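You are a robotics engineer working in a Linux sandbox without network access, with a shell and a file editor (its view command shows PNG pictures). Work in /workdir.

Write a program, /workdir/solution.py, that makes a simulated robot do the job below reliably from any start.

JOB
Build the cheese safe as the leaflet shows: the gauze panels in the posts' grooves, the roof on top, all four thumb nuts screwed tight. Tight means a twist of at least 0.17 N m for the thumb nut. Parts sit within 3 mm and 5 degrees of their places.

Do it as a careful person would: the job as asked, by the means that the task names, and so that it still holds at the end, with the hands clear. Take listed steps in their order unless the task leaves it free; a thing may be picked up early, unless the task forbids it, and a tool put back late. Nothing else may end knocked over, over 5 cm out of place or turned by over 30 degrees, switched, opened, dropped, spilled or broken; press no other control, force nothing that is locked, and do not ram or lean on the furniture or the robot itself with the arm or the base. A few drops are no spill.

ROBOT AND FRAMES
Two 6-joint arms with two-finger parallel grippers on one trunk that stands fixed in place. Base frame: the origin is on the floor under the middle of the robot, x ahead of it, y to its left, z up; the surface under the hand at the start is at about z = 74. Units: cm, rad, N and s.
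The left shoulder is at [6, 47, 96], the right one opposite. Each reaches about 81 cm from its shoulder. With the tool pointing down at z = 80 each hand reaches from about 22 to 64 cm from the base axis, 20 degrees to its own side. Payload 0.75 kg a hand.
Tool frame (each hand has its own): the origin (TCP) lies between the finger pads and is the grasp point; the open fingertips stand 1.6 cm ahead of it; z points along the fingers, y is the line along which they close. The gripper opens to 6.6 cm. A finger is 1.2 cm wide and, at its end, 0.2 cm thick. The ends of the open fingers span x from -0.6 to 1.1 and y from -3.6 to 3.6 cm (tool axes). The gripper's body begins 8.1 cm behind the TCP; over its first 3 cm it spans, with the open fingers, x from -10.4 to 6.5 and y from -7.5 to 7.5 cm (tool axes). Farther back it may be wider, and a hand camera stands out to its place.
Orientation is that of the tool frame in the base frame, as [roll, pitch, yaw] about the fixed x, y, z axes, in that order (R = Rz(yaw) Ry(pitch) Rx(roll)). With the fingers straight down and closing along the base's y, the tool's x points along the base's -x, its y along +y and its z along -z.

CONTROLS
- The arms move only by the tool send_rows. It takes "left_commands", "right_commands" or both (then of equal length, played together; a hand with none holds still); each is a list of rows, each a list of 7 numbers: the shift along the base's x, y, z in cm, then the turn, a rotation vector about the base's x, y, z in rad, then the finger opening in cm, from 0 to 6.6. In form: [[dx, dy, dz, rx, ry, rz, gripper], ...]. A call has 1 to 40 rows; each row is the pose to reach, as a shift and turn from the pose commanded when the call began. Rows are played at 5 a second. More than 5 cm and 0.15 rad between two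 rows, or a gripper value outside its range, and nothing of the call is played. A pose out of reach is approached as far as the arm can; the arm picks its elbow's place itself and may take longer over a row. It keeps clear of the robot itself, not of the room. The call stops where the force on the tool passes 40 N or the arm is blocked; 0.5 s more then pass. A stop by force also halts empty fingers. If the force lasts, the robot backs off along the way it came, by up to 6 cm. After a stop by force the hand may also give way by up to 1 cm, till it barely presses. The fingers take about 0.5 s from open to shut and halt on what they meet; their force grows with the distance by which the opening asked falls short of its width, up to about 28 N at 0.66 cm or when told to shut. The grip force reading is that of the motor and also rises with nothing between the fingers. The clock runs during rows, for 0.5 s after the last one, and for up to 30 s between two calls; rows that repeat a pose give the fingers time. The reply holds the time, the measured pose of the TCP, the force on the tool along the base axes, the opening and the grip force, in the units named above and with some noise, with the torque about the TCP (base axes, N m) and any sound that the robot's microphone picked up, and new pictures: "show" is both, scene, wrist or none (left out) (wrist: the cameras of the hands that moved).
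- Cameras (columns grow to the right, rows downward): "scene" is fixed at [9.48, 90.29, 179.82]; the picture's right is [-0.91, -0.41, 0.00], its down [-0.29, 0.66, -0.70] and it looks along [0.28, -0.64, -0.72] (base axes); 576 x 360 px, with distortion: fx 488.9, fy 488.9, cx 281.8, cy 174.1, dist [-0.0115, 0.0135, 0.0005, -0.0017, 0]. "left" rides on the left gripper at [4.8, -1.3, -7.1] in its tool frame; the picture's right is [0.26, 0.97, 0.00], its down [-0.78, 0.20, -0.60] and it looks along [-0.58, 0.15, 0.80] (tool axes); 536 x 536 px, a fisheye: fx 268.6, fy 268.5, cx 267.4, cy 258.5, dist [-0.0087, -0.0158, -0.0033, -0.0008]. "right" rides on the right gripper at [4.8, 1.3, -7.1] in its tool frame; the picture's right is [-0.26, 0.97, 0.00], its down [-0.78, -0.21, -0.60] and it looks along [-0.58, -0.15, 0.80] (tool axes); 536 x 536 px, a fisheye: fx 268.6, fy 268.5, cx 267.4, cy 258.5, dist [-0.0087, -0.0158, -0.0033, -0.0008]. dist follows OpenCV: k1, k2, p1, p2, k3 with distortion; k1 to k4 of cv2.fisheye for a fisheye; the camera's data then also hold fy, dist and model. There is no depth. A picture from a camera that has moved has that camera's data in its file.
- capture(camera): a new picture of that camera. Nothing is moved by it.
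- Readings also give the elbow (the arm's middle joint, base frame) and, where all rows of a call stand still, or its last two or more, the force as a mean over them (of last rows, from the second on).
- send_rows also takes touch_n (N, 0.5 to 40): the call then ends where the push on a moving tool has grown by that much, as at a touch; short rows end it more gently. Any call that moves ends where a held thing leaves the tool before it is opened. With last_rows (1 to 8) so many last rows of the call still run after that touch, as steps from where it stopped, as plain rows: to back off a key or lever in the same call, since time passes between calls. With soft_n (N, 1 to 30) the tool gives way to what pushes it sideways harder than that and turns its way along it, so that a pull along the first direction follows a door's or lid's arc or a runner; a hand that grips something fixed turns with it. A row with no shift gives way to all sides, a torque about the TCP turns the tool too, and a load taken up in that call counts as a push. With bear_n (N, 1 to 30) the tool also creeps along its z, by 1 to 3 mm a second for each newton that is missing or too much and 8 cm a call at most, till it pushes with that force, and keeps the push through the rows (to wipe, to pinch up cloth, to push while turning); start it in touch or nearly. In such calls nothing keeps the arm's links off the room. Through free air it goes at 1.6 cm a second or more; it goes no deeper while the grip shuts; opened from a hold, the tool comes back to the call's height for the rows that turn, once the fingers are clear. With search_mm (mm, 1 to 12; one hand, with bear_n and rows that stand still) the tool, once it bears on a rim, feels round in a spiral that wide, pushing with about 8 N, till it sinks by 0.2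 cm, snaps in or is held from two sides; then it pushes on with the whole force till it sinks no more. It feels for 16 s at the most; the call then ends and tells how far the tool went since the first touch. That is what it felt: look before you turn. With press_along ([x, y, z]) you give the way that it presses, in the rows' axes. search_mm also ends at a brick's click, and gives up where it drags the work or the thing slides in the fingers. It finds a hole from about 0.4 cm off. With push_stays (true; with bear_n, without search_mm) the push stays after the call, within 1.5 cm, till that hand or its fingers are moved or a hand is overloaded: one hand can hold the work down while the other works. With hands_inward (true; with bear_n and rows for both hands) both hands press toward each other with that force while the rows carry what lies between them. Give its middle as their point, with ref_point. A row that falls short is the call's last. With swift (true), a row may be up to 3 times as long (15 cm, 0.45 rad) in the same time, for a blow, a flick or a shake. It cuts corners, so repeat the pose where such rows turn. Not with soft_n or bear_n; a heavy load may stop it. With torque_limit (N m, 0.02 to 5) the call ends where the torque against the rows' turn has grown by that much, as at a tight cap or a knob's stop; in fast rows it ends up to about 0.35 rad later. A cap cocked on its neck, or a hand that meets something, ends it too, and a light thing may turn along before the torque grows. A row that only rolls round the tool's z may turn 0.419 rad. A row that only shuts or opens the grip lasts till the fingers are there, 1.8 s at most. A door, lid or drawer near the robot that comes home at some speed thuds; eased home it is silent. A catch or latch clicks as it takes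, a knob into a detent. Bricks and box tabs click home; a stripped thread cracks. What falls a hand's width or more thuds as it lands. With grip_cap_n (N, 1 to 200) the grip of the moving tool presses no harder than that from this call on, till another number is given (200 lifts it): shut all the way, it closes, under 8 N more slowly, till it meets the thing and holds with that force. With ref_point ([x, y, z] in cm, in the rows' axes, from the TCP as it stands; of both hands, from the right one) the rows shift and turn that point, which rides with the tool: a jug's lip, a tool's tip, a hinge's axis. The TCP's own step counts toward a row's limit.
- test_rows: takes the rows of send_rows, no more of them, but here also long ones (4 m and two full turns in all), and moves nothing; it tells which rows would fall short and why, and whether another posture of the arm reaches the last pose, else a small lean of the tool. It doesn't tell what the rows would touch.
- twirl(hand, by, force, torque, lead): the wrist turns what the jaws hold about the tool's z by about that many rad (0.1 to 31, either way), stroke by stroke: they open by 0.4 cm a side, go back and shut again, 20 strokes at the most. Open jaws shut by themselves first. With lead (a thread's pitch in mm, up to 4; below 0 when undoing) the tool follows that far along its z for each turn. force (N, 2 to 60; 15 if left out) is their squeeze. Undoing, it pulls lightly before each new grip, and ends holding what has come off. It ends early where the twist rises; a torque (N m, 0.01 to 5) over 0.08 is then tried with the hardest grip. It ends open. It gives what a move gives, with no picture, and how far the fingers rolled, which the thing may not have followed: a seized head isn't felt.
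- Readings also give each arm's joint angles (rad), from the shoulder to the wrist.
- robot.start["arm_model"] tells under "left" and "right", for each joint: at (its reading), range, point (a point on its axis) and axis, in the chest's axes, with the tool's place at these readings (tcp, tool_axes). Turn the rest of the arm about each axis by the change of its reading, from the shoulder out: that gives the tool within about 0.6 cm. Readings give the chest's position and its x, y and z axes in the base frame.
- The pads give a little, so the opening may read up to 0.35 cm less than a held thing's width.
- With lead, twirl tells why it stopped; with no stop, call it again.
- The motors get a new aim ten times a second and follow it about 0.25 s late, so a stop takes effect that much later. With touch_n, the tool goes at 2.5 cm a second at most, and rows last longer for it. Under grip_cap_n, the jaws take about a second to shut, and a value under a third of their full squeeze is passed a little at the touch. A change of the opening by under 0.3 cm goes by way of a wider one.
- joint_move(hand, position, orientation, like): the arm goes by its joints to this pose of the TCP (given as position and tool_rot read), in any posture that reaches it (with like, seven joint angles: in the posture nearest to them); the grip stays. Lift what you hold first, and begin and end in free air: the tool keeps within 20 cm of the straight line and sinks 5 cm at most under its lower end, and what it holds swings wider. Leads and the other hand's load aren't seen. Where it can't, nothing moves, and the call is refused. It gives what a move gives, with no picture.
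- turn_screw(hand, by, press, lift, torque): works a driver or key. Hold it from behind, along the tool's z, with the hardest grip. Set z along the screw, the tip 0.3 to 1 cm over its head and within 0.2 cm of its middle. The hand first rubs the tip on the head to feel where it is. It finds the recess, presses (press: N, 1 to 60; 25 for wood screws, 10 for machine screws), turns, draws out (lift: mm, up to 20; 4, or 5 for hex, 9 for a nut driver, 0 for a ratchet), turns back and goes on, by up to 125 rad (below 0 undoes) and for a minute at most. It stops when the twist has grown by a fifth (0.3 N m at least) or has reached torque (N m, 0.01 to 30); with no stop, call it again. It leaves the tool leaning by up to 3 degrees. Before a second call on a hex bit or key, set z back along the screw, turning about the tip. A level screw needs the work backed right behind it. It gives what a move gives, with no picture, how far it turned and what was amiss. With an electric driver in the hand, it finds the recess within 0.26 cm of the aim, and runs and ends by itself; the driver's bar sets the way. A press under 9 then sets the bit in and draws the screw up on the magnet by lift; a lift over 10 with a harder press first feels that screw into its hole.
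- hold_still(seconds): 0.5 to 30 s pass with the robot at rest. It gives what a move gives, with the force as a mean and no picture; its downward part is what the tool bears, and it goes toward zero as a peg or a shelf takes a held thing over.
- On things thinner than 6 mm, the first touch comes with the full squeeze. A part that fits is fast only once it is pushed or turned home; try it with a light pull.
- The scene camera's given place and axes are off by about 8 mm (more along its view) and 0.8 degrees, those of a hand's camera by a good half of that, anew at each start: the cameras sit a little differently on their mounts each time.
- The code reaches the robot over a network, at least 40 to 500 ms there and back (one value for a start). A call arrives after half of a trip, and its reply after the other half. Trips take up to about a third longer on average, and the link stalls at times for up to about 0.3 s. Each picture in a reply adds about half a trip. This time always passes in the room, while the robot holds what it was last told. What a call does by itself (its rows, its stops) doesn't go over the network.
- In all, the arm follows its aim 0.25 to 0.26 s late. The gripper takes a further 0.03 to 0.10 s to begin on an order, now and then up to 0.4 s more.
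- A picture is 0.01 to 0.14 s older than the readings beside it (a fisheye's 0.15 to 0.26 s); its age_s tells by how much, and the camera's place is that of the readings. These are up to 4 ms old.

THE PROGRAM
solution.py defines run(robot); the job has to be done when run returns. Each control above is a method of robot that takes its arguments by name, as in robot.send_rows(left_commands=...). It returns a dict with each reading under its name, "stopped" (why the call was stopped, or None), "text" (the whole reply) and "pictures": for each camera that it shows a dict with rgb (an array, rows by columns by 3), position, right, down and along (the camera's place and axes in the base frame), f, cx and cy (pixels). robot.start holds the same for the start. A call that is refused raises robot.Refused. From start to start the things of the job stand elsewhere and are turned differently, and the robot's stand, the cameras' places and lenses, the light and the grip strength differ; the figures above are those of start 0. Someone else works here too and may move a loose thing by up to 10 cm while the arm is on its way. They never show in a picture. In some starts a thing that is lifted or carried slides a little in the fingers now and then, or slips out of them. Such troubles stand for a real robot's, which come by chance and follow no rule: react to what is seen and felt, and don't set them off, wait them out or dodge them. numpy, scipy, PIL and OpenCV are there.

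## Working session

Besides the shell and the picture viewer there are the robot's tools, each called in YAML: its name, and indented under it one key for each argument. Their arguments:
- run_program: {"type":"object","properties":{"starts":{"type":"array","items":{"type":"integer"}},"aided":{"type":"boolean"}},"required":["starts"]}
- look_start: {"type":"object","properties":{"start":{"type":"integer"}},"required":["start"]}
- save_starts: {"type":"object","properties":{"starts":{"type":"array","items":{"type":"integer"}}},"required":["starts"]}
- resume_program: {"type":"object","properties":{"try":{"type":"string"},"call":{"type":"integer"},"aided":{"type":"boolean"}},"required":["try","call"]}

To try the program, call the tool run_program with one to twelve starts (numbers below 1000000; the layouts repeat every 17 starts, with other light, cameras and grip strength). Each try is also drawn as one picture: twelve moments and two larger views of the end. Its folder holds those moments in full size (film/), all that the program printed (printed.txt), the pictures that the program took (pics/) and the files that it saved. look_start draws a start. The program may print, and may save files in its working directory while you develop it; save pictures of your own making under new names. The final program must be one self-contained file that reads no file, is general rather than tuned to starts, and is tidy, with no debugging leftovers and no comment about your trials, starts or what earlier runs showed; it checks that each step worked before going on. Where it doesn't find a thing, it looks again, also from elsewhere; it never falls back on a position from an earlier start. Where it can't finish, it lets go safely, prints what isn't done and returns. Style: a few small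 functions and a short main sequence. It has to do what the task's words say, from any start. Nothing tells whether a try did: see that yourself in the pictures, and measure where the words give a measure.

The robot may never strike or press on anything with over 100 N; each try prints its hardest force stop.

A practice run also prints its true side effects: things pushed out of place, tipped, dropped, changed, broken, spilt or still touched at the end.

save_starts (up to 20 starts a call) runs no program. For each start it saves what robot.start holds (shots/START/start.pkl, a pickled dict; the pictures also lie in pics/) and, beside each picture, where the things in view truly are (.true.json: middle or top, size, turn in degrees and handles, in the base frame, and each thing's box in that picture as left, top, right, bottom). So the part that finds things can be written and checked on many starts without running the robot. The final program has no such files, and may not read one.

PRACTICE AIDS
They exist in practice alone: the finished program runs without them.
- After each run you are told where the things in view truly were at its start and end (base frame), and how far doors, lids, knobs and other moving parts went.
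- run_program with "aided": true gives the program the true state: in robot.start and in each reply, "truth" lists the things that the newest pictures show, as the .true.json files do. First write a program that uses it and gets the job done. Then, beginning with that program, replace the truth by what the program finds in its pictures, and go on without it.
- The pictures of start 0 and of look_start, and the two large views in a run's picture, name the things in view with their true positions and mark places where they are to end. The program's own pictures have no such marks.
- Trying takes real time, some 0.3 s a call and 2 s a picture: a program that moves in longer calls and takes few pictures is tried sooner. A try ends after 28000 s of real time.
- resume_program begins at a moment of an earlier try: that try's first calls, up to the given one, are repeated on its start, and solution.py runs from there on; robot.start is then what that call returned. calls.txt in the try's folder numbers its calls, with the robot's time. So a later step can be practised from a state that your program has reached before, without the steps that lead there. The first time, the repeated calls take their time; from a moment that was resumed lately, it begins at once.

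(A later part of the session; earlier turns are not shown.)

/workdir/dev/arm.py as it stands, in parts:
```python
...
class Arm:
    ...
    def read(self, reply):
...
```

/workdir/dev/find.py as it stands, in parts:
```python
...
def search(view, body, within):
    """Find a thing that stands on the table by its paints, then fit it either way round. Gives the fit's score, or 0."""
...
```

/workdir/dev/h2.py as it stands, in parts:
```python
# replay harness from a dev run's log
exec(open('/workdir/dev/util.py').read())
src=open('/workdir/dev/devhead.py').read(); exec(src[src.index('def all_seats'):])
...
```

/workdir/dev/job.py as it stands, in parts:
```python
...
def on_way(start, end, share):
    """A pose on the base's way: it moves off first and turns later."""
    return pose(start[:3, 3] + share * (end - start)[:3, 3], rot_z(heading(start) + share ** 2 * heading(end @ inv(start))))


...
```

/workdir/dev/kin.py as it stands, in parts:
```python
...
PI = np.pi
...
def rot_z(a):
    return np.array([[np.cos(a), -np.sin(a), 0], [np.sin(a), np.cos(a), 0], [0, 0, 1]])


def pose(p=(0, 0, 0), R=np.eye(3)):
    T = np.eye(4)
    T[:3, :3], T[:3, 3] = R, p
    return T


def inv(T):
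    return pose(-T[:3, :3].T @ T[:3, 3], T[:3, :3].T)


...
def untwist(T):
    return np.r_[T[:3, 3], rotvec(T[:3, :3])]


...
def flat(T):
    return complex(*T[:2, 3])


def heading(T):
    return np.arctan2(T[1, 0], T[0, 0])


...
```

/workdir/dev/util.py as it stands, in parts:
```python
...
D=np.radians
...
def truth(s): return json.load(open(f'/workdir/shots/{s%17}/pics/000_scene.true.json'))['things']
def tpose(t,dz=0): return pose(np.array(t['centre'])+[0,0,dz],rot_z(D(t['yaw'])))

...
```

View /workdir/pics/m.png

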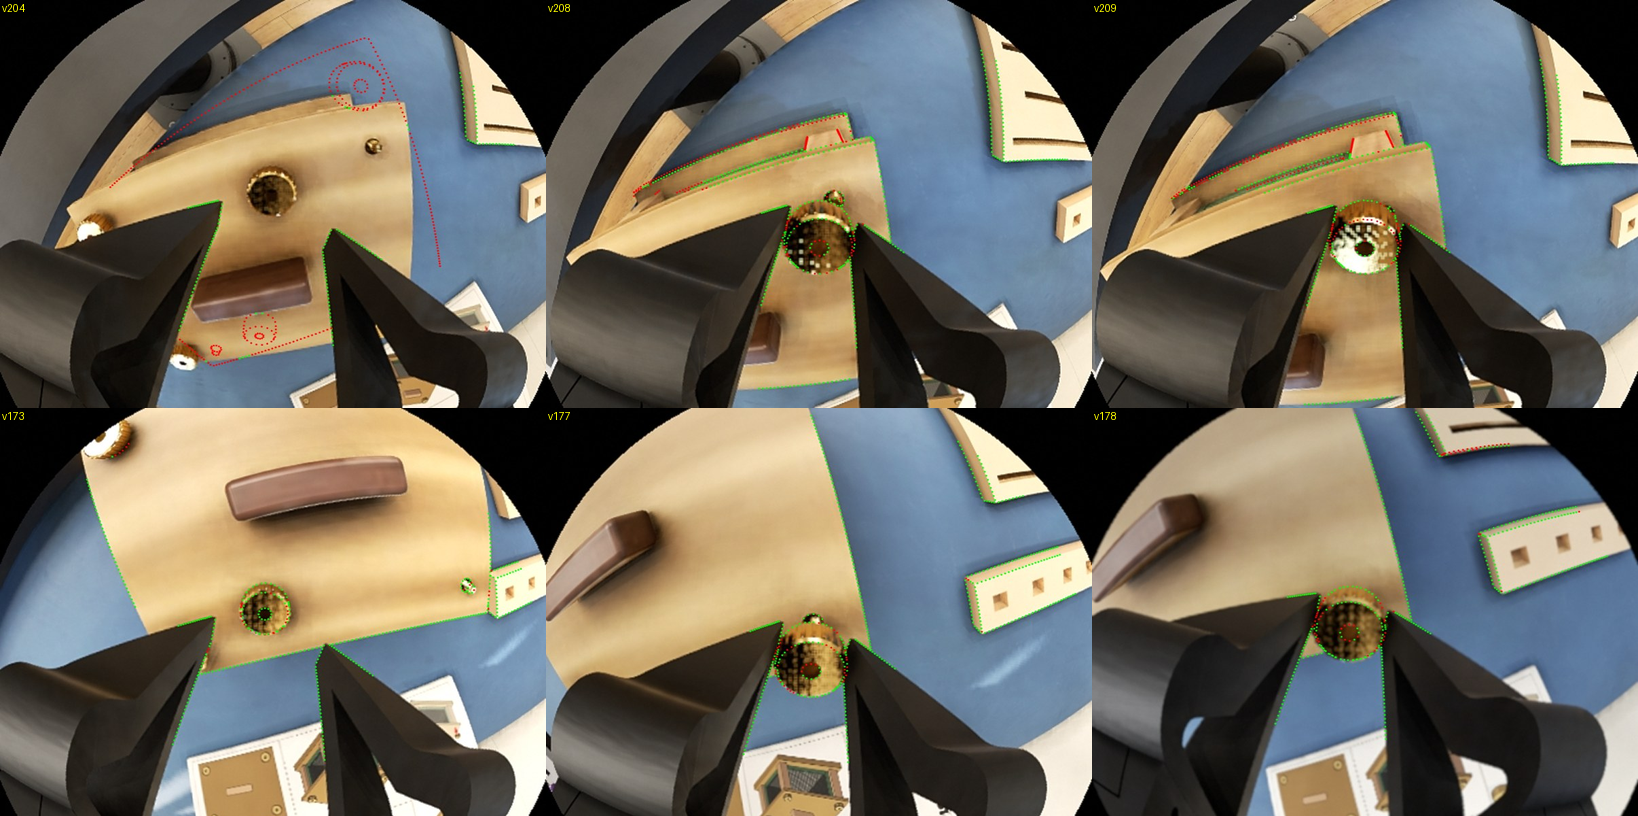

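```bash
cd /workdir; cat > dev/t33.py <<'EOF'
exec(open('/workdir/dev/util.py').read()); import re
def lever(a,b,p):
    s=untwist(inv(a)@b); return (7.3**2*s[5]-(p[0]*s[1]-p[1]*s[0]))/np.linalg.norm(s*(1,1,0,0,0,7.3))
for f in sorted(glob.glob('/workdir/runs/03[015]*/trace.txt')):
    st=int(f.split('start')[1].split('/')[0]); t=[x for x in truth(st) if 'base' in x['name']][0]
    for l in open(f):
        if ' site ' in l: m=re.search(r'site \[(.*?)\] \[(.*?)\]',l); p=complex(m.group(1).replace(' ','')); site=pose((p.real,p.imag,75),rot_z(D(float(m.group(2)))))
        if ' slide ' in l: g=np.array(re.search(r'\[(.*)\]',l).group(1).split(),float)
        if ' slid ' in l:
            T=tpose(t); T=T if np.cos(heading(site@inv(T)))>0 else T@pose(R=rot_z(PI))
            S=[on_way(T,site,s) for s in np.linspace(0,1,9)]
            print(f[14:26],'turn %.0f dist %.0f'%(np.degrees(heading(site@inv(T))),abs(flat(site)-flat(T))),np.round([lever(a,b,g) for a,b in zip(S,S[1:])]),re.findall(r'(-?\d+)\]',l)[:2],l.split(']')[2].split()[0]); break
EOF
python3 dev/t33.py
```

```text
030_start83/ turn 69 dist 17 [12. 13. 13. 13. 13. 12. 11. 10.] ['-44', '-182'] 1.51
030_start85/ turn 41 dist 19 [ 6.  7.  8.  9. 10. 11. 12. 13.] ['-35', '-126'] 1.44
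031_start70/ turn -90 dist 6 [-13. -14. -13. -12. -11. -10.  -9.  -8.] ['37', '72'] 1.34
031_start71/ turn 39 dist 7 [12. 13. 13. 13. 13. 13. 12. 12.] ['-44', '-239'] 1.55
031_start72/ turn -31 dist 14 [ -6.  -6.  -7.  -8.  -9.  -9. -10. -11.] ['37', '198'] 1.53
031_start73/ turn 19 dist 12 [7. 8. 8. 8. 8. 8. 7. 7.] ['-30', '-50'] 1.34
031_start76/ turn -60 dist 10 [-11. -12. -13. -13. -14. -13. -13. -12.] ['48', '359'] 1.75
031_start79/ turn 80 dist 5 [-1.  3.  5.  6.  7.  8.  9.  9.] ['-43', '-208'] 1.56
035_start102 turn 42 dist 19 [ 7.  7.  8.  9. 10. 11. 12. 13.] ['-41', '-265'] 1.64
035_start104 turn -90 dist 6 [-13. -14. -13. -12. -11. -10.  -9.  -8.] ['36', '36'] 1.83
035_start109 turn -30 dist 13 [-11. -12. -12. -12. -12. -12. -11. -10.] ['35', '319'] 1.75
035_start110 turn -59 dist 10 [-11. -12. -13. -13. -13. -13. -13. -13.] ['40', '367'] 1.83
035_start113 turn 80 dist 5 [13. 14. 13. 12. 11. 10.  9.  9.] ['-39', '-39'] 2.16
035_start114 turn -0 dist 6 [7. 7. 7. 7. 7. 7. 7. 7.] ['-13', '-24'] 1.37
035_start117 turn 68 dist 17 [ 5.  6.  7.  8. 10. 11. 12. 13.] ['-37', '-116'] 1.44
035_start120 turn 20 dist 5 [ 9. 10. 10. 10. 10. 10. 10. 10.] ['-31', '-96'] 1.42
035_start71/ turn 39 dist 7 [ 5.  7.  8.  9. 10. 10. 11. 12.] ['-35', '-160'] 1.48
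035_start72/ turn -31 dist 14 [ -6.  -6.  -7.  -8.  -9. -10. -10. -11.] ['42', '199'] 1.54
```

```bash
cd /workdir; ls; wc -l dev/{kin,shapes,vis,find,arm,bench,job}.py
```

```text
__pycache__
build.sh
dev
dry.sh
final.sh
old
pics
runs
shots
solution.py
start0
tr.sh
ts.sh
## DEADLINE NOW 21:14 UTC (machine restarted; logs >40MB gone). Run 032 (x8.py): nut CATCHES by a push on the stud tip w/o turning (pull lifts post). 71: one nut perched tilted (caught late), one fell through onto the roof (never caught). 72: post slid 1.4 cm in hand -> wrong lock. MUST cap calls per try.
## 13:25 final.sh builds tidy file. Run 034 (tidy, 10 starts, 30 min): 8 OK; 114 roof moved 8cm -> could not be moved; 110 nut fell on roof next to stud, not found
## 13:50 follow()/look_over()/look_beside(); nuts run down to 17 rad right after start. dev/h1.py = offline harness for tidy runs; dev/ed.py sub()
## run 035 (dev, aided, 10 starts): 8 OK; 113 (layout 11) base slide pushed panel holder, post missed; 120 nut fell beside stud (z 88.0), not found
  103 dev/kin.py
   71 dev/shapes.py
  291 dev/vis.py
  154 dev/find.py
  171 dev/arm.py
  184 dev/bench.py
  567 dev/job.py
 1541 total
```

```bash
cd /workdir; cat dev/job.py
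```

```text
# ---------------------------------------------------------------- choosing grips

def obstacles(bench, place, *but):
    """Points on the edges of the things round a place."""
    eye = place + (0, 0, 100)
    points = np.concatenate([np.r_[b.outline(eye, 0.02)[0], apply(b.T, b.points)] for b in bench.things(*but)])
    return points[np.linalg.norm(points - place, axis=1) < 24]


def clearance(T, opening, points):
    """About how near the hand at T comes to the points."""
    x, y, z = apply(inv(T), points).T
    body = np.max([np.abs(x + 1.95) - 8.45, np.abs(y) - 7.5, z + 8.1], 0)
    camera = np.max([np.abs(x - 5) - 2, np.abs(y) - 3.5, z + 5.8], 0)
    fingers = np.max([np.abs(x - 0.2) - 1.1 + 0.3 * z, np.abs(y) - opening / 2 - 0.9 + 0.45 * z, z - 1.6], 0)
    return np.min([body, camera, fingers + 0.5], initial=9)


def effort(arm, T, lift, opening, points):
    """The cost of working at T and of lifting straight up from there; over 100 where it cannot be done."""
    cost = arm.strain(T)
    if cost < 100:
        room = clearance(T, opening, points)
        cost += arm.strain(raised(T, lift)) + 20 * (1 + T[2, 2]) + 100 * (room < 0.3) + 10 * max(0, 1.5 - room)
    return cost


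def ways_to_hold(bench, part, T, depth, more=np.zeros((0, 3))):
    """For each arm and grip, the least effort of handling the part at T, and the turn of the part that gives it."""
    points = np.r_[obstacles(bench, T[:3, 3], part), more]
    turns = [pose(R=rot_z(2 * PI * k / part.turns)) for k in range(part.turns)]
    costs = np.array([[[effort(arm, T @ turn @ grip, depth + 1, part.opening, points) for turn in turns]
                       for grip in part.grips] for arm in bench.arms])
    return costs.min(2), np.array(turns)[costs.argmin(2)]


def route(bench, part, goals, stages=(), upright=False):
    """The cheapest way to a goal, with a new grip at a stage where needed: its cost, and the first leg's
    arm, grip on the part, seat, and grip on the seat."""
    def ways(seat):
        return ways_to_hold(bench, part, seat.T, seat.depth)

    here, turn = ways_to_hold(bench, part, part.T, part.seat.depth)
    legs = [(seat, *ways(seat)) for seat in goals]
    for _, costs, _ in legs if upright else ():
        costs[:, 1:] += 100
    if min((here + costs).min() for _, costs, _ in legs) > 25:
        last = np.min([costs for _, costs, _ in legs], 0)
        legs += [(seat, costs + 15 + (costs + last).min(), turns) for seat in stages for costs, turns in [ways(seat)]]
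    seat, costs, turns = min(legs, key=lambda leg: (here + leg[1]).min())
    a, g = np.unravel_index((here + costs).argmin(), here.shape)
    return (here + costs).min(), bench.arms[a], turn[a, g] @ part.grips[g], seat, turns[a, g] @ inv(turn[a, g])


# ---------------------------------------------------------------- picking and putting

# A panel's shift along its side, how far its first and its second end are outside their grooves, and its height.
LATCHING = ((-0.95, 0.3, 2.2, 1.5), (-0.95, 0.3, 2.2, -0.8), (0, 0.3, 2.1, -0.8), (0, -0.35, 1.9, -0.8), (1.0, 0.1, 1.9, -0.8),
            (1.0, 0, 0.3, -0.8), (0, 0, 0.3, -0.8), (0, -0.1, -0.4, -0.8), (0, 0.35, 0.35, -1.0), (0, 0, 0, -2.5))
PAST_THREAD = -0.42
RETRIES = ((0, 0), (0, 0), (0, 0), (0.1, 0.1), (-0.1, -0.1), (0.1, -0.1), (-0.1, 0.1), (0, 0))


def look_over(bench, arm, body):
    """Find a body again from high above, or else from all round."""
    bench.travel(arm, arm.column(arm.tool.T, bench.top() + 14)[-1], look=True)
    if body.root not in bench.look(arm, body)[1]:
        body.root.found = False
        bench.survey()
    if not body.root.found:
        raise Failure('the %s is lost' % body.root.name)


def approach(bench, arm, body, grip, opening):
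    """Hover over a grip and look. True if the body shows there; else it is looked for and False returned."""
    before = body.T @ grip
    bench.travel(arm, arm.column(before, before[2, 3] + 5)[-1], opening=opening, look=True)
    if body.root in bench.look(arm, body)[1] and np.linalg.norm((body.T @ grip - before)[:3, 3]) < 1.5:
        return True
    note('say', 'MOVED', body.name, untwist(inv(before) @ body.T @ grip))  # DEV
    look_over(bench, arm, body)
    return False


def pick(bench, arm, part, grip):
    """Grip a part. False if it is not in the fingers then."""
    if not approach(bench, arm, part, grip, part.opening):
        return False
    arm.move(*arm.line(part.T @ grip), speed=0.5)
    arm.grip(0)
    note('say', 'pick', part.name, arm.hand, untwist(inv(part.T @ grip) @ arm.tool.T), arm.gap)  # DEV
    part.root.doubt(NUDGED)
    if abs(arm.gap - part.width) > 0.25:
        arm.grip(part.opening)
        look_over(bench, arm, part)
        return False
    shift = untwist(inv(arm.tool.T) @ part.T @ grip) * (1, 0, 1, 0, 1, 0)
    part.seat = Seat(part.parent, part.state, part.seat.depth)
    part.put(arm.tool.T @ twist(shift) @ inv(grip), arm.tool, sigmas(0.15, 0.1, 0.02, 0.03))
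    arm.held = part
    lift = part.seat.depth + 1
    arm.move(*arm.line(raised(arm.tool.T, lift)), speed=0.4)
    return True


def entry(bench, part, seat):
    """Poses in the seat's frame that lead a part in. A panel sinks between the posts at a slant; then each end in turn
    tips its post back a little and sweeps across it, so that the groove drops over the edge."""
    if seat not in bench.grooves:
        return [pose((0, 0, seat.depth + z)) for z in (1.6, 0.7, -0.9 if seat.depth else -0.75 if seat in bench.studs else -0.15)]
    return [pose((x, -(first + second) / 2, seat.depth + z), rot_z((second - first) / np.ptp(part.points[:, 0])))
            for x, first, second, z in LATCHING]


def post_lean(bench, arm, groove):
    """How far the tops of the posts beside a panel are out of place, as the other hand sees them."""
    posts = sorted(bench.posts, key=lambda post: abs(flat(post.T) - flat(groove.T)))[:2]
    for post in posts:
        post.doubt(sigmas(0, 0, 0.05, 0.02))
    bench.look(bench.watch(arm, groove.T[:3, 3]), bench.base)
    lean = max(np.hypot(*apply(inv(post.seat.T) @ post.T, (0, 0, POST_HEIGHT))[:2]) for post in posts)
    note('say', 'post lean', lean, ['%.2f/%d' % (p.score, p.count) for p in posts])  # DEV
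    for post in posts:
        post.put(post.seat.T, bench.base, SEATED)
    return lean


def lower(bench, arm, seat, turn):
    """Line the held part up over its seat, see that it enters, and push it home."""
    part, steps = arm.held, entry(bench, arm.held, seat)

    def goal(step):
        return seat.T @ step @ turn @ inv(part.state)

    def observe(slid, turned, in_doubt=False):
        part.loosen(slid, turned)
        bench.look(arm, seat.parent)
        if part is bench.roof or in_doubt and part in bench.posts:
            part.loosen(0.1 * in_doubt, 0.05 * in_doubt)
            bench.look(bench.watch(arm, seat.T[:3, 3]), seat.parent)
        note('say', 'at', part.name, untwist(inv(seat.T) @ part.T @ inv(turn)), part.height(seat), 'in hand', inv(part.state)[:3, 3], 'lean %.0f' % np.degrees(np.arccos(-part.state[2, 2])), '%.2f' % part.score, arm.gap, arm.reply[arm.hand + '_contact_force'])  # DEV
        note('truth', arm, part)  # DEV

    def sinks(path, speed, halts=False):
        arm.move(*map(goal, path), speed=speed, free=False, look=True, halts=halts)
        observe(0.05, 0.06)
        return part.height(seat) < max(path[-1][2, 3] + 0.55, 0.35) and part.off(seat) < (0.3 if seat in bench.studs else 1)

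    def enters(shift, doubt):
        if seat in bench.grooves:
            return sinks([shift @ step for step in steps], 0.4, True) and post_lean(bench, arm, seat) < doubt
        return sinks([shift @ step for step in steps], 0.15) and (seat not in bench.studs or part.height(seat) > PAST_THREAD)

    for attempt, (x, y) in enumerate(RETRIES):
        if part.off(seat) > 3:
            bench.travel(arm, arm.nearest(goal(steps[0]), REACH - 0.5), look=True)
        else:
            arm.move(raised(arm.tool.T, (seat.T @ steps[0] - part.T)[2, 3]), goal(steps[0]), speed=0.5, look=True, halts=True)
        observe(0.25, 0.04, attempt > 0)
        if part.off(seat) < 3 and enters(pose((x, y, 0)), 0.27 + 0.08 * attempt):
            if not seat.depth or sinks([pose((0, 0, z)) for z in np.linspace(steps[-1][2, 3], -0.35, 5)[1:]], 0.35):
                return
        if seat.parent:
            seat.parent.root.doubt(NUDGED)
    raise Misfit('the %s does not go into its place' % part.name)


def draw_back(bench, arm, part):
    """Rise from a part that has been let go of, and tell whether it shows."""
    part.root.doubt(NUDGED)
    for _ in range(2):
        arm.move(*arm.column(arm.tool.T, arm.tool.T[2, 3] + 6), speed=0.6, look=True)
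        bench.look(arm, part)
        note('say', 'placed', untwist(inv(part.seat.T) @ part.T), part.score, part.count)  # DEV
        note('truth', arm, part)  # DEV
        if part.score > 0.17:
            return True
    return False


def release(bench, arm, seat, turn):
    """Let go of the held part in its seat, and see that it is there."""
    part, arm.held = arm.held, None
    arm.grip(part.opening)
    part.put(seat.T @ turn, seat.parent, SEATED if seat.depth else SET_DOWN)
    part.seat = seat
    if not draw_back(bench, arm, part) or part.seat is not seat:
        raise Slipped('the %s is not where it was put' % part.name)


def goes_in(bench, arm, seat, turn):
    """Lower the held part into its seat. If it will not go, put it back for a new grip and give False."""
    try:
        lower(bench, arm, seat, turn)
        return True
    except Misfit:
        note('say', 'MISFIT')  # DEV
        lower(bench, arm, arm.held.seat, np.eye(4))
        release(bench, arm, arm.held.seat, np.eye(4))
        return False


def retrieve(bench, arm, part, seats):
    """Find a part that has fallen: at one of the seats, or lying about."""
    part.lose()
    bench.travel(arm, arm.column(arm.tool.T, bench.top() + 12)[-1], opening=OPEN, look=True)
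    view = bench.look(arm)[0]
    for seat in [seat for seat in seats if part.off(seat) < 4]:
        part.put(raised(seat.T, min(seat.depth / 2, 0.8)), seat.parent, sigmas(0.5, 0.7, 0.05, 0.06) if seat.depth else ASTRAY)
        if lock(view, [part], 0.45) and (seat.depth or part.off(seat) < 0.9):
            part.seat = seat
            return
        part.lose()
    bench.scan(arm)
    bench.survey()
    if not part.found:
        raise Failure('the %s fell and cannot be found' % part.name)
    for stud in bench.studs:
        if part.off(stud) < 0.9:
            part.put(stud.T, bench.base, SET_DOWN)
            part.seat = stud


def bring(bench, part, goals, stages=(), upright=False, finish=release):
    """Move a part to one of the goals, and finish there."""
    for _ in range(9):
        cost, arm, grip, seat, turn = route(bench, part, goals, stages, upright)
        note('say', 'route', part.name, cost, arm.hand, 'lean', np.degrees(np.arccos(-grip[2, 2])), seat.T[:3, 3], seat in goals)  # DEV
        if cost > 100:
            raise Failure('the %s cannot be reached' % part.name)
        try:
            if pick(bench, arm, part, grip) and goes_in(bench, arm, seat, turn):
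                if seat in goals:
                    return finish(bench, arm, seat, turn)
                release(bench, arm, seat, turn)
        except Slipped:
            note('say', 'SLIPPED')  # DEV
            retrieve(bench, arm, part, (part.seat, Seat(seat.parent, seat.state @ turn, seat.depth) if seat.depth else seat))
            if part.seat in bench.studs:
                return
    raise Failure('the %s could not be moved' % part.name)


# ---------------------------------------------------------------- sliding the base to where the arms can build on it

WALL_OPENING = 2.5


def cells(places):
    """The map's cells at places given as x + iy."""
    return tuple(np.clip(np.round((part - GRID[0, 0, k]) / CELL).astype(int), 0, GRID.shape[k] - 1)
                 for k, part in enumerate((places.real, places.imag)))


def room_round(bodies):
    """For each cell, about how far it is from the bodies."""
    points = np.dstack([GRID, np.full(GRID.shape[:2], TABLE_Z + 0.4)])
    return np.min([b.gap(points) for b in bodies], 0)


def front_edge(bench):
    """Where the table begins, but never close to the robot's stand."""
    x, band = GRID[:, 0, 0], bench.bare[:, np.abs(GRID[0, :, 1] - 5) < 35]
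    beyond = (x < 40) & (8 * (band > 0).sum(1) < (band < 0).sum(1))
    return np.max(x[beyond] + CELL, initial=21)


def overreach(hand, place, z, along=0, lean=0.0):
    """The cost of the stretch for work at a place, with the tool leaning either way along a line."""
    radius = np.min([abs(place + s * along * HAND * np.sin(lean) - complex(*shoulder(hand)[:2])) for s in (-1, 1)], 0)
    stretch = np.hypot(radius, z + HAND * np.cos(lean) - shoulder(hand)[2])
    return np.maximum(stretch - 55, 0) ** 2 + 30 * np.maximum(stretch - 58, 0) ** 2


def from_base(points, place, turn):
    """How far points lie from the base if it stands at that place and turn."""
    p = (points - place) / turn
    return np.hypot(np.maximum(abs(p.real) - 10.7, 0), np.maximum(abs(p.imag) - 8.7, 0))


def choose_site(bench):
    """The best pose for the base that it can be slid to, what is gained by that, and the nuts that are in the way."""
    start, yaw = flat(bench.base.T), heading(bench.base.T)
    x, y, angle = np.reshape(np.meshgrid(np.arange(-24, 9), np.arange(-15, 25), np.radians(np.arange(-90, 91, 10))), (3, -1, 1))
    place, turn = start + x + 1j * y, np.exp(1j * (yaw + angle))
    corners = CORNERS @ (1, 1j)
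    sides = np.roll(corners, -1) - corners
    studs = np.min([overreach(hand, place + turn * corners, 90.5) for hand in SIDE], 0)
    panels = overreach('left', place + turn * (corners + sides / 2), 96.5, turn * sides / abs(sides), 0.2)
    roof = np.min([overreach('right', place, 91.5, turn, lean) + 25 * lean for lean in (0.35, 0.52, 0.7)], 0)
    inside = (place + turn * corners).real.min(1) - front_edge(bench)
    cost = (studs + panels).sum(1) + roof[:, 0] + np.maximum(3.5 - inside, 0) ** 2 / 2 + 30 * np.maximum(0.5 - inside, 0) ** 2
    cost += 0.05 * np.hypot(x, y)[:, 0] + abs(angle[:, 0])
    rim = (corners[:, None] + sides[:, None] * np.arange(8) / 8).ravel()
    rim = rim.real * 10.7 / 8.5 + 1j * rim.imag * 8.7 / 6.5
    room, outer = room_round(bench.large[1:]), (start + np.exp(1j * yaw) * rim).real.max()
    nuts = [nut for nut in bench.nuts if nut.found]
    in_way = np.zeros((len(place), len(nuts)), bool)
    for share in (0.3, 0.5, 0.7, 0.85, 1):
        at, by = start + share * (place - start), np.exp(1j * (yaw + share ** 2 * angle))
        least = room[cells(at + by * rim)].min(1)
        cost += 4 * np.maximum(1 + share - least, 0) ** 2 + 150 * (least < 0.1) + np.maximum((at + by * rim).real.max(1) - outer, 0) ** 2
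        in_way |= from_base(np.array([flat(nut.T) for nut in nuts]), at, by) < (2 if share < 1 else 4.5)
    best = (cost + 6 * in_way.sum(1)).argmin()
    stay = (abs(x) + abs(y) + abs(angle)).argmin()
    note('say', 'site', place[best], np.degrees(yaw + angle[best]), cost[best], cost[stay], 'edge', front_edge(bench), studs[best], panels[best])  # DEV
    site = pose((place[best, 0].real, place[best, 0].imag, bench.base.T[2, 3]), rot_z(yaw + angle[best, 0]))
    return site, cost[stay] - cost[best], [nut for nut, near in zip(nuts, in_way[best]) if near]


def free_spots(bench, near, site, count=15):
    """Seats on bare table, clear of the things and of the base's site, nearest first."""
    places = GRID @ (1, 1j)
    free = cv2.erode((bench.bare > 0).astype(np.uint8), np.ones((13, 13))) & (room_round(bench.large) > 5) & (room_round(bench.nuts) > 5)
    free &= (from_base(places, flat(site), np.exp(1j * heading(site))) > 11) & (places.real > front_edge(bench) + 6)
    spots = sorted(places[::10, ::10][free[::10, ::10] > 0], key=lambda p: abs(p - flat(near.T)))
    return [Seat(None, pose((p.real, p.imag, TABLE_Z))) for p in spots[:count]]


def on_way(start, end, share):
    """A pose on the base's way: it moves off first and turns later."""
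    return pose(start[:3, 3] + share * (end - start)[:3, 3], rot_z(heading(start) + share ** 2 * heading(end @ inv(start))))


def wall_grip(bench, site):
    """The arm and the grip on the thin wall beside a socket that get the base farthest on its way, and how far."""
    shares, options = np.linspace(0, 1, 5), []
    stops, points = [on_way(bench.base.T, site, share) for share in shares], obstacles(bench, bench.base.T[:3, 3], bench.base)
    for corner, out in ((corner, np.sign(corner) * axis) for corner in CORNERS for axis in np.eye(2)):
        for grip in grips(0, np.degrees(np.arctan2(out[1], out[0])) + np.array([-90, 90]), (0, 10), back=0.26, up=0.77):
            grip = pose(np.r_[corner + 1.52 * out, 0]) @ grip
            for arm in bench.arms:
                costs = np.maximum.accumulate([effort(arm, T @ grip, 1.5, WALL_OPENING, points) for T in stops])[1:]
                costs += 100 * np.cumsum(np.abs(np.diff([arm.angles(T @ grip)[5] for T in stops])) > 2)
                options += [(cost + 80 * (1 - share), arm, grip, T) for cost, share, T in zip(costs, shares[1:], stops[1:])]
    cost, arm, grip, end = min(options, key=lambda option: option[0])
    note('say', 'slide', cost, np.linalg.norm(end - site), arm.hand, grip[:3, 3])  # DEV
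    if cost > 100:
        raise Failure('the base cannot be reached')
    return arm, grip, end


def slide(bench, site):
    """Pinch the base at a socket and slide it toward the site."""
    base = bench.base
    arm, grip, end = wall_grip(bench, site)
    if not approach(bench, arm, base, grip, WALL_OPENING):
        return
    arm.move(*arm.line(raised(base.T @ grip, 1.5)), base.T @ grip, speed=0.3, free=False)
    note('say', 'in', untwist(inv(base.T @ grip) @ arm.tool.T))  # DEV
    if (arm.tool.T - base.T @ grip)[2, 3] < 0.35:
        arm.grip(0)
        goal = raised(arm.tool.T, 0.15)
        for _ in range(3):
            start, hold = base.T, inv(base.T) @ arm.tool.T
            poses = [on_way(start, end, share) @ inv(start) @ goal for share in np.linspace(0.1, 1, 10)]
            if np.linalg.norm(untwist(inv(start) @ end) * (1, 1, 0, 0, 0, 10)) < 0.7 or arm.strain(poses[-1]) > 100:
                break
            goal = poses[-1]
            arm.move(*poses, speed=0.5, free=False, look=True)
            T = arm.tool.T @ inv(hold)
            base.put(pose(np.r_[T[:2, 3], start[2, 3]], rot_z(heading(T))), None, ASTRAY)
            bench.look(arm, base)
            note('say', 'slid', untwist(inv(end) @ T), untwist(inv(end) @ base.T), arm.gap, arm.reply[arm.hand + '_contact_force'])  # DEV
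        arm.ease()
        arm.grip(WALL_OPENING)
        base.doubt(ASTRAY)
    arm.move(*arm.line(raised(arm.tool.T, 1.5)), *arm.column(raised(arm.tool.T, 1.5), bench.top() + 8), speed=0.6, look=True)
    bench.look(arm, base)


def hemmed_in(bench, nut, site):
    """Whether the finished safe would keep the hands from a nut."""
    safe = apply(site, np.mgrid[-10.7:10.7:12j, -8.7:8.7:10j, 0:11:7j].reshape(3, -1).T)
    return ways_to_hold(bench, nut, nut.T, 0, safe)[0].min() > ways_to_hold(bench, nut, nut.T, 0)[0].min() + 30


def place_base(bench):
    """Slide the base within reach if it is not, and take the nuts out of its way."""
    if len(bench.vacant(bench.sockets)) < 4:  # DEV
        return  # DEV
    for _ in range(10):
        site, gain, in_way = choose_site(bench)
        if gain <= 4:
            site, in_way = bench.base.T, []
        in_way += [nut for nut in bench.nuts if nut.found and hemmed_in(bench, nut, site)]
        if in_way:
            bring(bench, in_way[0], free_spots(bench, in_way[0], site))
        elif gain > 4:
            slide(bench, site)
        else:
            return
    raise Failure('the base could not be brought within reach')


# ---------------------------------------------------------------- the leaflet's steps

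ROLL, WELL_ON, FREE_RUN, PITCH, OFF_CENTRE = 2.85, 14, 32.7, 0.1, pose((-0.15, 0, 0))
TIGHT, WRIST_FRICTION, SEATING, FULL_TWIST = 0.17, 0.12, 0.2, 0.41


def find_parts(bench):
    bench.survey(6)
    if any(not body.found for body in bench.large):
        raise Failure('some things are not to be seen: ' + ', '.join(body.name for body in bench.missing()))


def set_posts(bench):
    for socket in bench.vacant(bench.sockets):
        stages = [Seat(bench.base, s.state @ pose(R=rot_z(k * PI / 2)), s.depth)
                  for s in bench.vacant(bench.sockets) if s is not socket for k in range(4)]
        post = min((p for p in bench.posts if p.seat not in bench.sockets), key=lambda p: route(bench, p, [socket], stages[-4:])[0])
        bring(bench, post, [socket], stages)
        note('state', bench)  # DEV


def set_panels(bench):
    for groove in bench.vacant(bench.grooves):
        long = abs(groove.state[1, 3]) > 1
        bring(bench, next(p for p in bench.panels if p.seat not in bench.grooves and (p.points.max(0)[0] > 7) == long), [groove])
        note('state', bench)  # DEV


def set_roof(bench):
    if bench.vacant([bench.crown]):
        bring(bench, bench.roof, [bench.crown])


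def rolled(start, angle):
    """Commands that only roll the hand, clockwise as seen from above for a positive angle."""
    return [start @ pose(R=rot_z(a)) for a in np.linspace(0, angle, int(abs(angle) / 0.41) + 2)]


def stroke(arm, nut, angle):
    """Turn the gripped nut on, with a light push if it is far, and give the torque that this takes at the end."""
    before, push = arm.roll, np.interp(nut.turned, (0, WELL_ON + 3), (0.8, 0.25))
    aims = rolled(raised(arm.neutral(), -push), angle) if angle > 0.4 else [arm.aim @ pose(R=rot_z(angle))] * 2
    arm.send(aims)
    nut.turned += arm.roll - before
    note('nut', 'stroke %.2f' % nut.turned, arm, nut)  # DEV
    return arm.reply[arm.hand + '_wrist_torque'][2]


def regrip(arm, nut, T, roll):
    """Open, come back to the pose T with the hand at another roll, and shut with the nut toward the middle of the pads."""
    q = np.r_[arm.angles(T)[:5], arm.joints.q[5]]
    aims = [arm.neutral()] * 3 + rolled(fk(arm.hand, q + np.mean(arm.play(q), 0)), roll - arm.roll)
    aims += [aims[-1] @ OFF_CENTRE] * 2
    arm.send(aims, [0] + [nut.opening] * (len(aims) - 2) + [0])
    note('nut', 'regrip', arm, nut)  # DEV


def turn_on(arm, nut):
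    """Turn the nut as far as one grip goes: fast while it must run free, then step by step. Gives the torque it bore."""
    torques, borne = [0.0], 0.0
    while borne < FULL_TWIST and arm.roll < ROLL - 0.15 and len(torques) < 40:
        if torques[-1] < borne - 0.07 > 0.15 or sum(t > SEATING for t in torques) > 9 or abs(arm.gap - nut.width) > 0.3:
            break
        angle = 0.07 if max(torques) > SEATING else max(min(FREE_RUN - nut.turned, ROLL - arm.roll), 0.15)
        torques.append(stroke(arm, nut, angle))
        borne = max(borne, np.mean(torques[-2:]))
    return borne


def screw_down(arm, nut, T, limit):
    """Screw a nut down till it bears well over the twist asked for, or has turned past a limit. Where the pads slip
    on its knurls, they grip anew a little farther on. Gives the highest torque that was read."""
    level, seated = T[2, 3], []
    for _ in range(14):
        borne = turn_on(arm, nut)
        seated += [borne] if borne > SEATING else []
        if borne >= FULL_TWIST or len(seated) == 4 or nut.turned > limit or abs(arm.gap - nut.width) > 0.3:
            break
        regrip(arm, nut, T, arm.roll + 0.3 if borne > SEATING and arm.roll < ROLL - 1 else -ROLL)
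        T = raised(T, 0.6 * (level - arm.tool.T[2, 3]))
    note('say', 'TWIST', seated, nut.turned)  # DEV
    return max(seated, default=0)


def start_nut(bench, arm, seat, turn):
    """Turn the nut that has been set on its stud into the thread."""
    arm.held.turned = 0.0
    stroke(arm, arm.held, ROLL - arm.roll)
    release(bench, arm, seat, raised(turn, -0.1))


def work_nut(bench, stud, tight):
    """Screw the nut on a stud part of the way down, or tight, and give the twist that it bore."""
    nut = next(nut for nut in bench.nuts if nut.seat is stud)
    costs, turns = ways_to_hold(bench, nut, nut.T, 0)
    a = costs[:, 0].argmin()
    arm, grip = bench.arms[a], turns[a, 0] @ nut.grips[0]
    if not approach(bench, arm, nut, grip, nut.opening) or nut.seat is not stud:
        return 0.0
    T = pose(np.r_[nut.T[:2, 3], bench.crown.T[2, 3] + ROOF_THICKNESS + 1.9], (nut.T @ grip)[:3, :3])
    arm.move(*arm.line(T @ OFF_CENTRE), speed=0.5)
    arm.grip(0)
    borne = screw_down(arm, nut, T, max(nut.turned, FREE_RUN) + 6 if tight else WELL_ON) - WRIST_FRICTION
    if abs(arm.gap - nut.width) > 0.3 and borne <= TIGHT:
        arm.grip(nut.opening)
        retrieve(bench, arm, nut, [stud])
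    else:
        nut.put(raised(stud.T, max(-0.05 - nut.turned * PITCH / 2 / PI, ROOF_THICKNESS - STUD_HEIGHT)), bench.base, SET_DOWN)
        arm.grip(nut.opening)
        draw_back(bench, arm, nut)
    return borne


def start_nuts(bench):
    """Set a nut on each bare stud and turn it well on."""
    bench.survey()
    if bench.missing():
        raise Failure('a thumb nut is not to be seen')
    stages = [Seat(bench.roof, pose((x, y, ROOF_THICKNESS))) for x in (-3.5, 3.5) for y in (-5.5, 5.5)]
    for _ in range(9):
        if not bench.vacant(bench.studs):
            return
        stud = bench.vacant(bench.studs)[0]
        nut = min((n for n in bench.nuts if n.seat not in bench.studs), key=lambda n: n.off(stud))
        bring(bench, nut, [stud], stages, upright=True, finish=start_nut)
        work_nut(bench, nut.seat, tight=False)
        note('state', bench)  # DEV
    raise Failure('a thumb nut does not stay on its stud')


def set_nuts(bench):
    """Start all four nuts, then tighten them crosswise."""
    for stud in bench.studs[::2] + bench.studs[1::2]:
        for margin in (0.08, 0.06, 0.03, 0, 0):
            start_nuts(bench)
            borne = work_nut(bench, stud, tight=True)
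            if borne > TIGHT + margin:
                print('A thumb nut is tight, with a twist of about %.2f N m.' % borne)
                break
        else:
            raise Failure('a thumb nut does not come tight')


def let_go(bench):
    """Put back what a hand still holds, or else set it down where it is, and take both hands away."""
    for arm in sorted(bench.arms, key=lambda arm: not arm.held):
        try:
            if arm.held:
                lower(bench, arm, arm.held.seat, np.eye(4))
        except Failure:
            if arm.held:
                arm.move(*arm.line(raised(arm.tool.T, TABLE_Z - arm.held.T[2, 3])), speed=0.3, free=False, touch_n=15)
        if arm.held or arm.opening < 2:
            arm.held = None
            arm.grip(4)
        bench.park(arm)


def main(robot):
    bench = Bench(robot)
    steps = [('finding the parts', find_parts), ('placing the base', place_base), ('the posts', set_posts), ('the panels', set_panels),
             ('the roof', set_roof), ('the thumb nuts', set_nuts)]
    if note('resume', bench):  # DEV
        steps.pop(0)  # DEV
    try:
        while steps:
            steps[0][1](bench)
            steps.pop(0)
            note('state', bench)  # DEV
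    except (Failure, robot.Refused) as reason:
        print('Stopped, as %s. Not done: %s.' % (reason, ', '.join(name for name, _ in steps)))
    let_go(bench)
```

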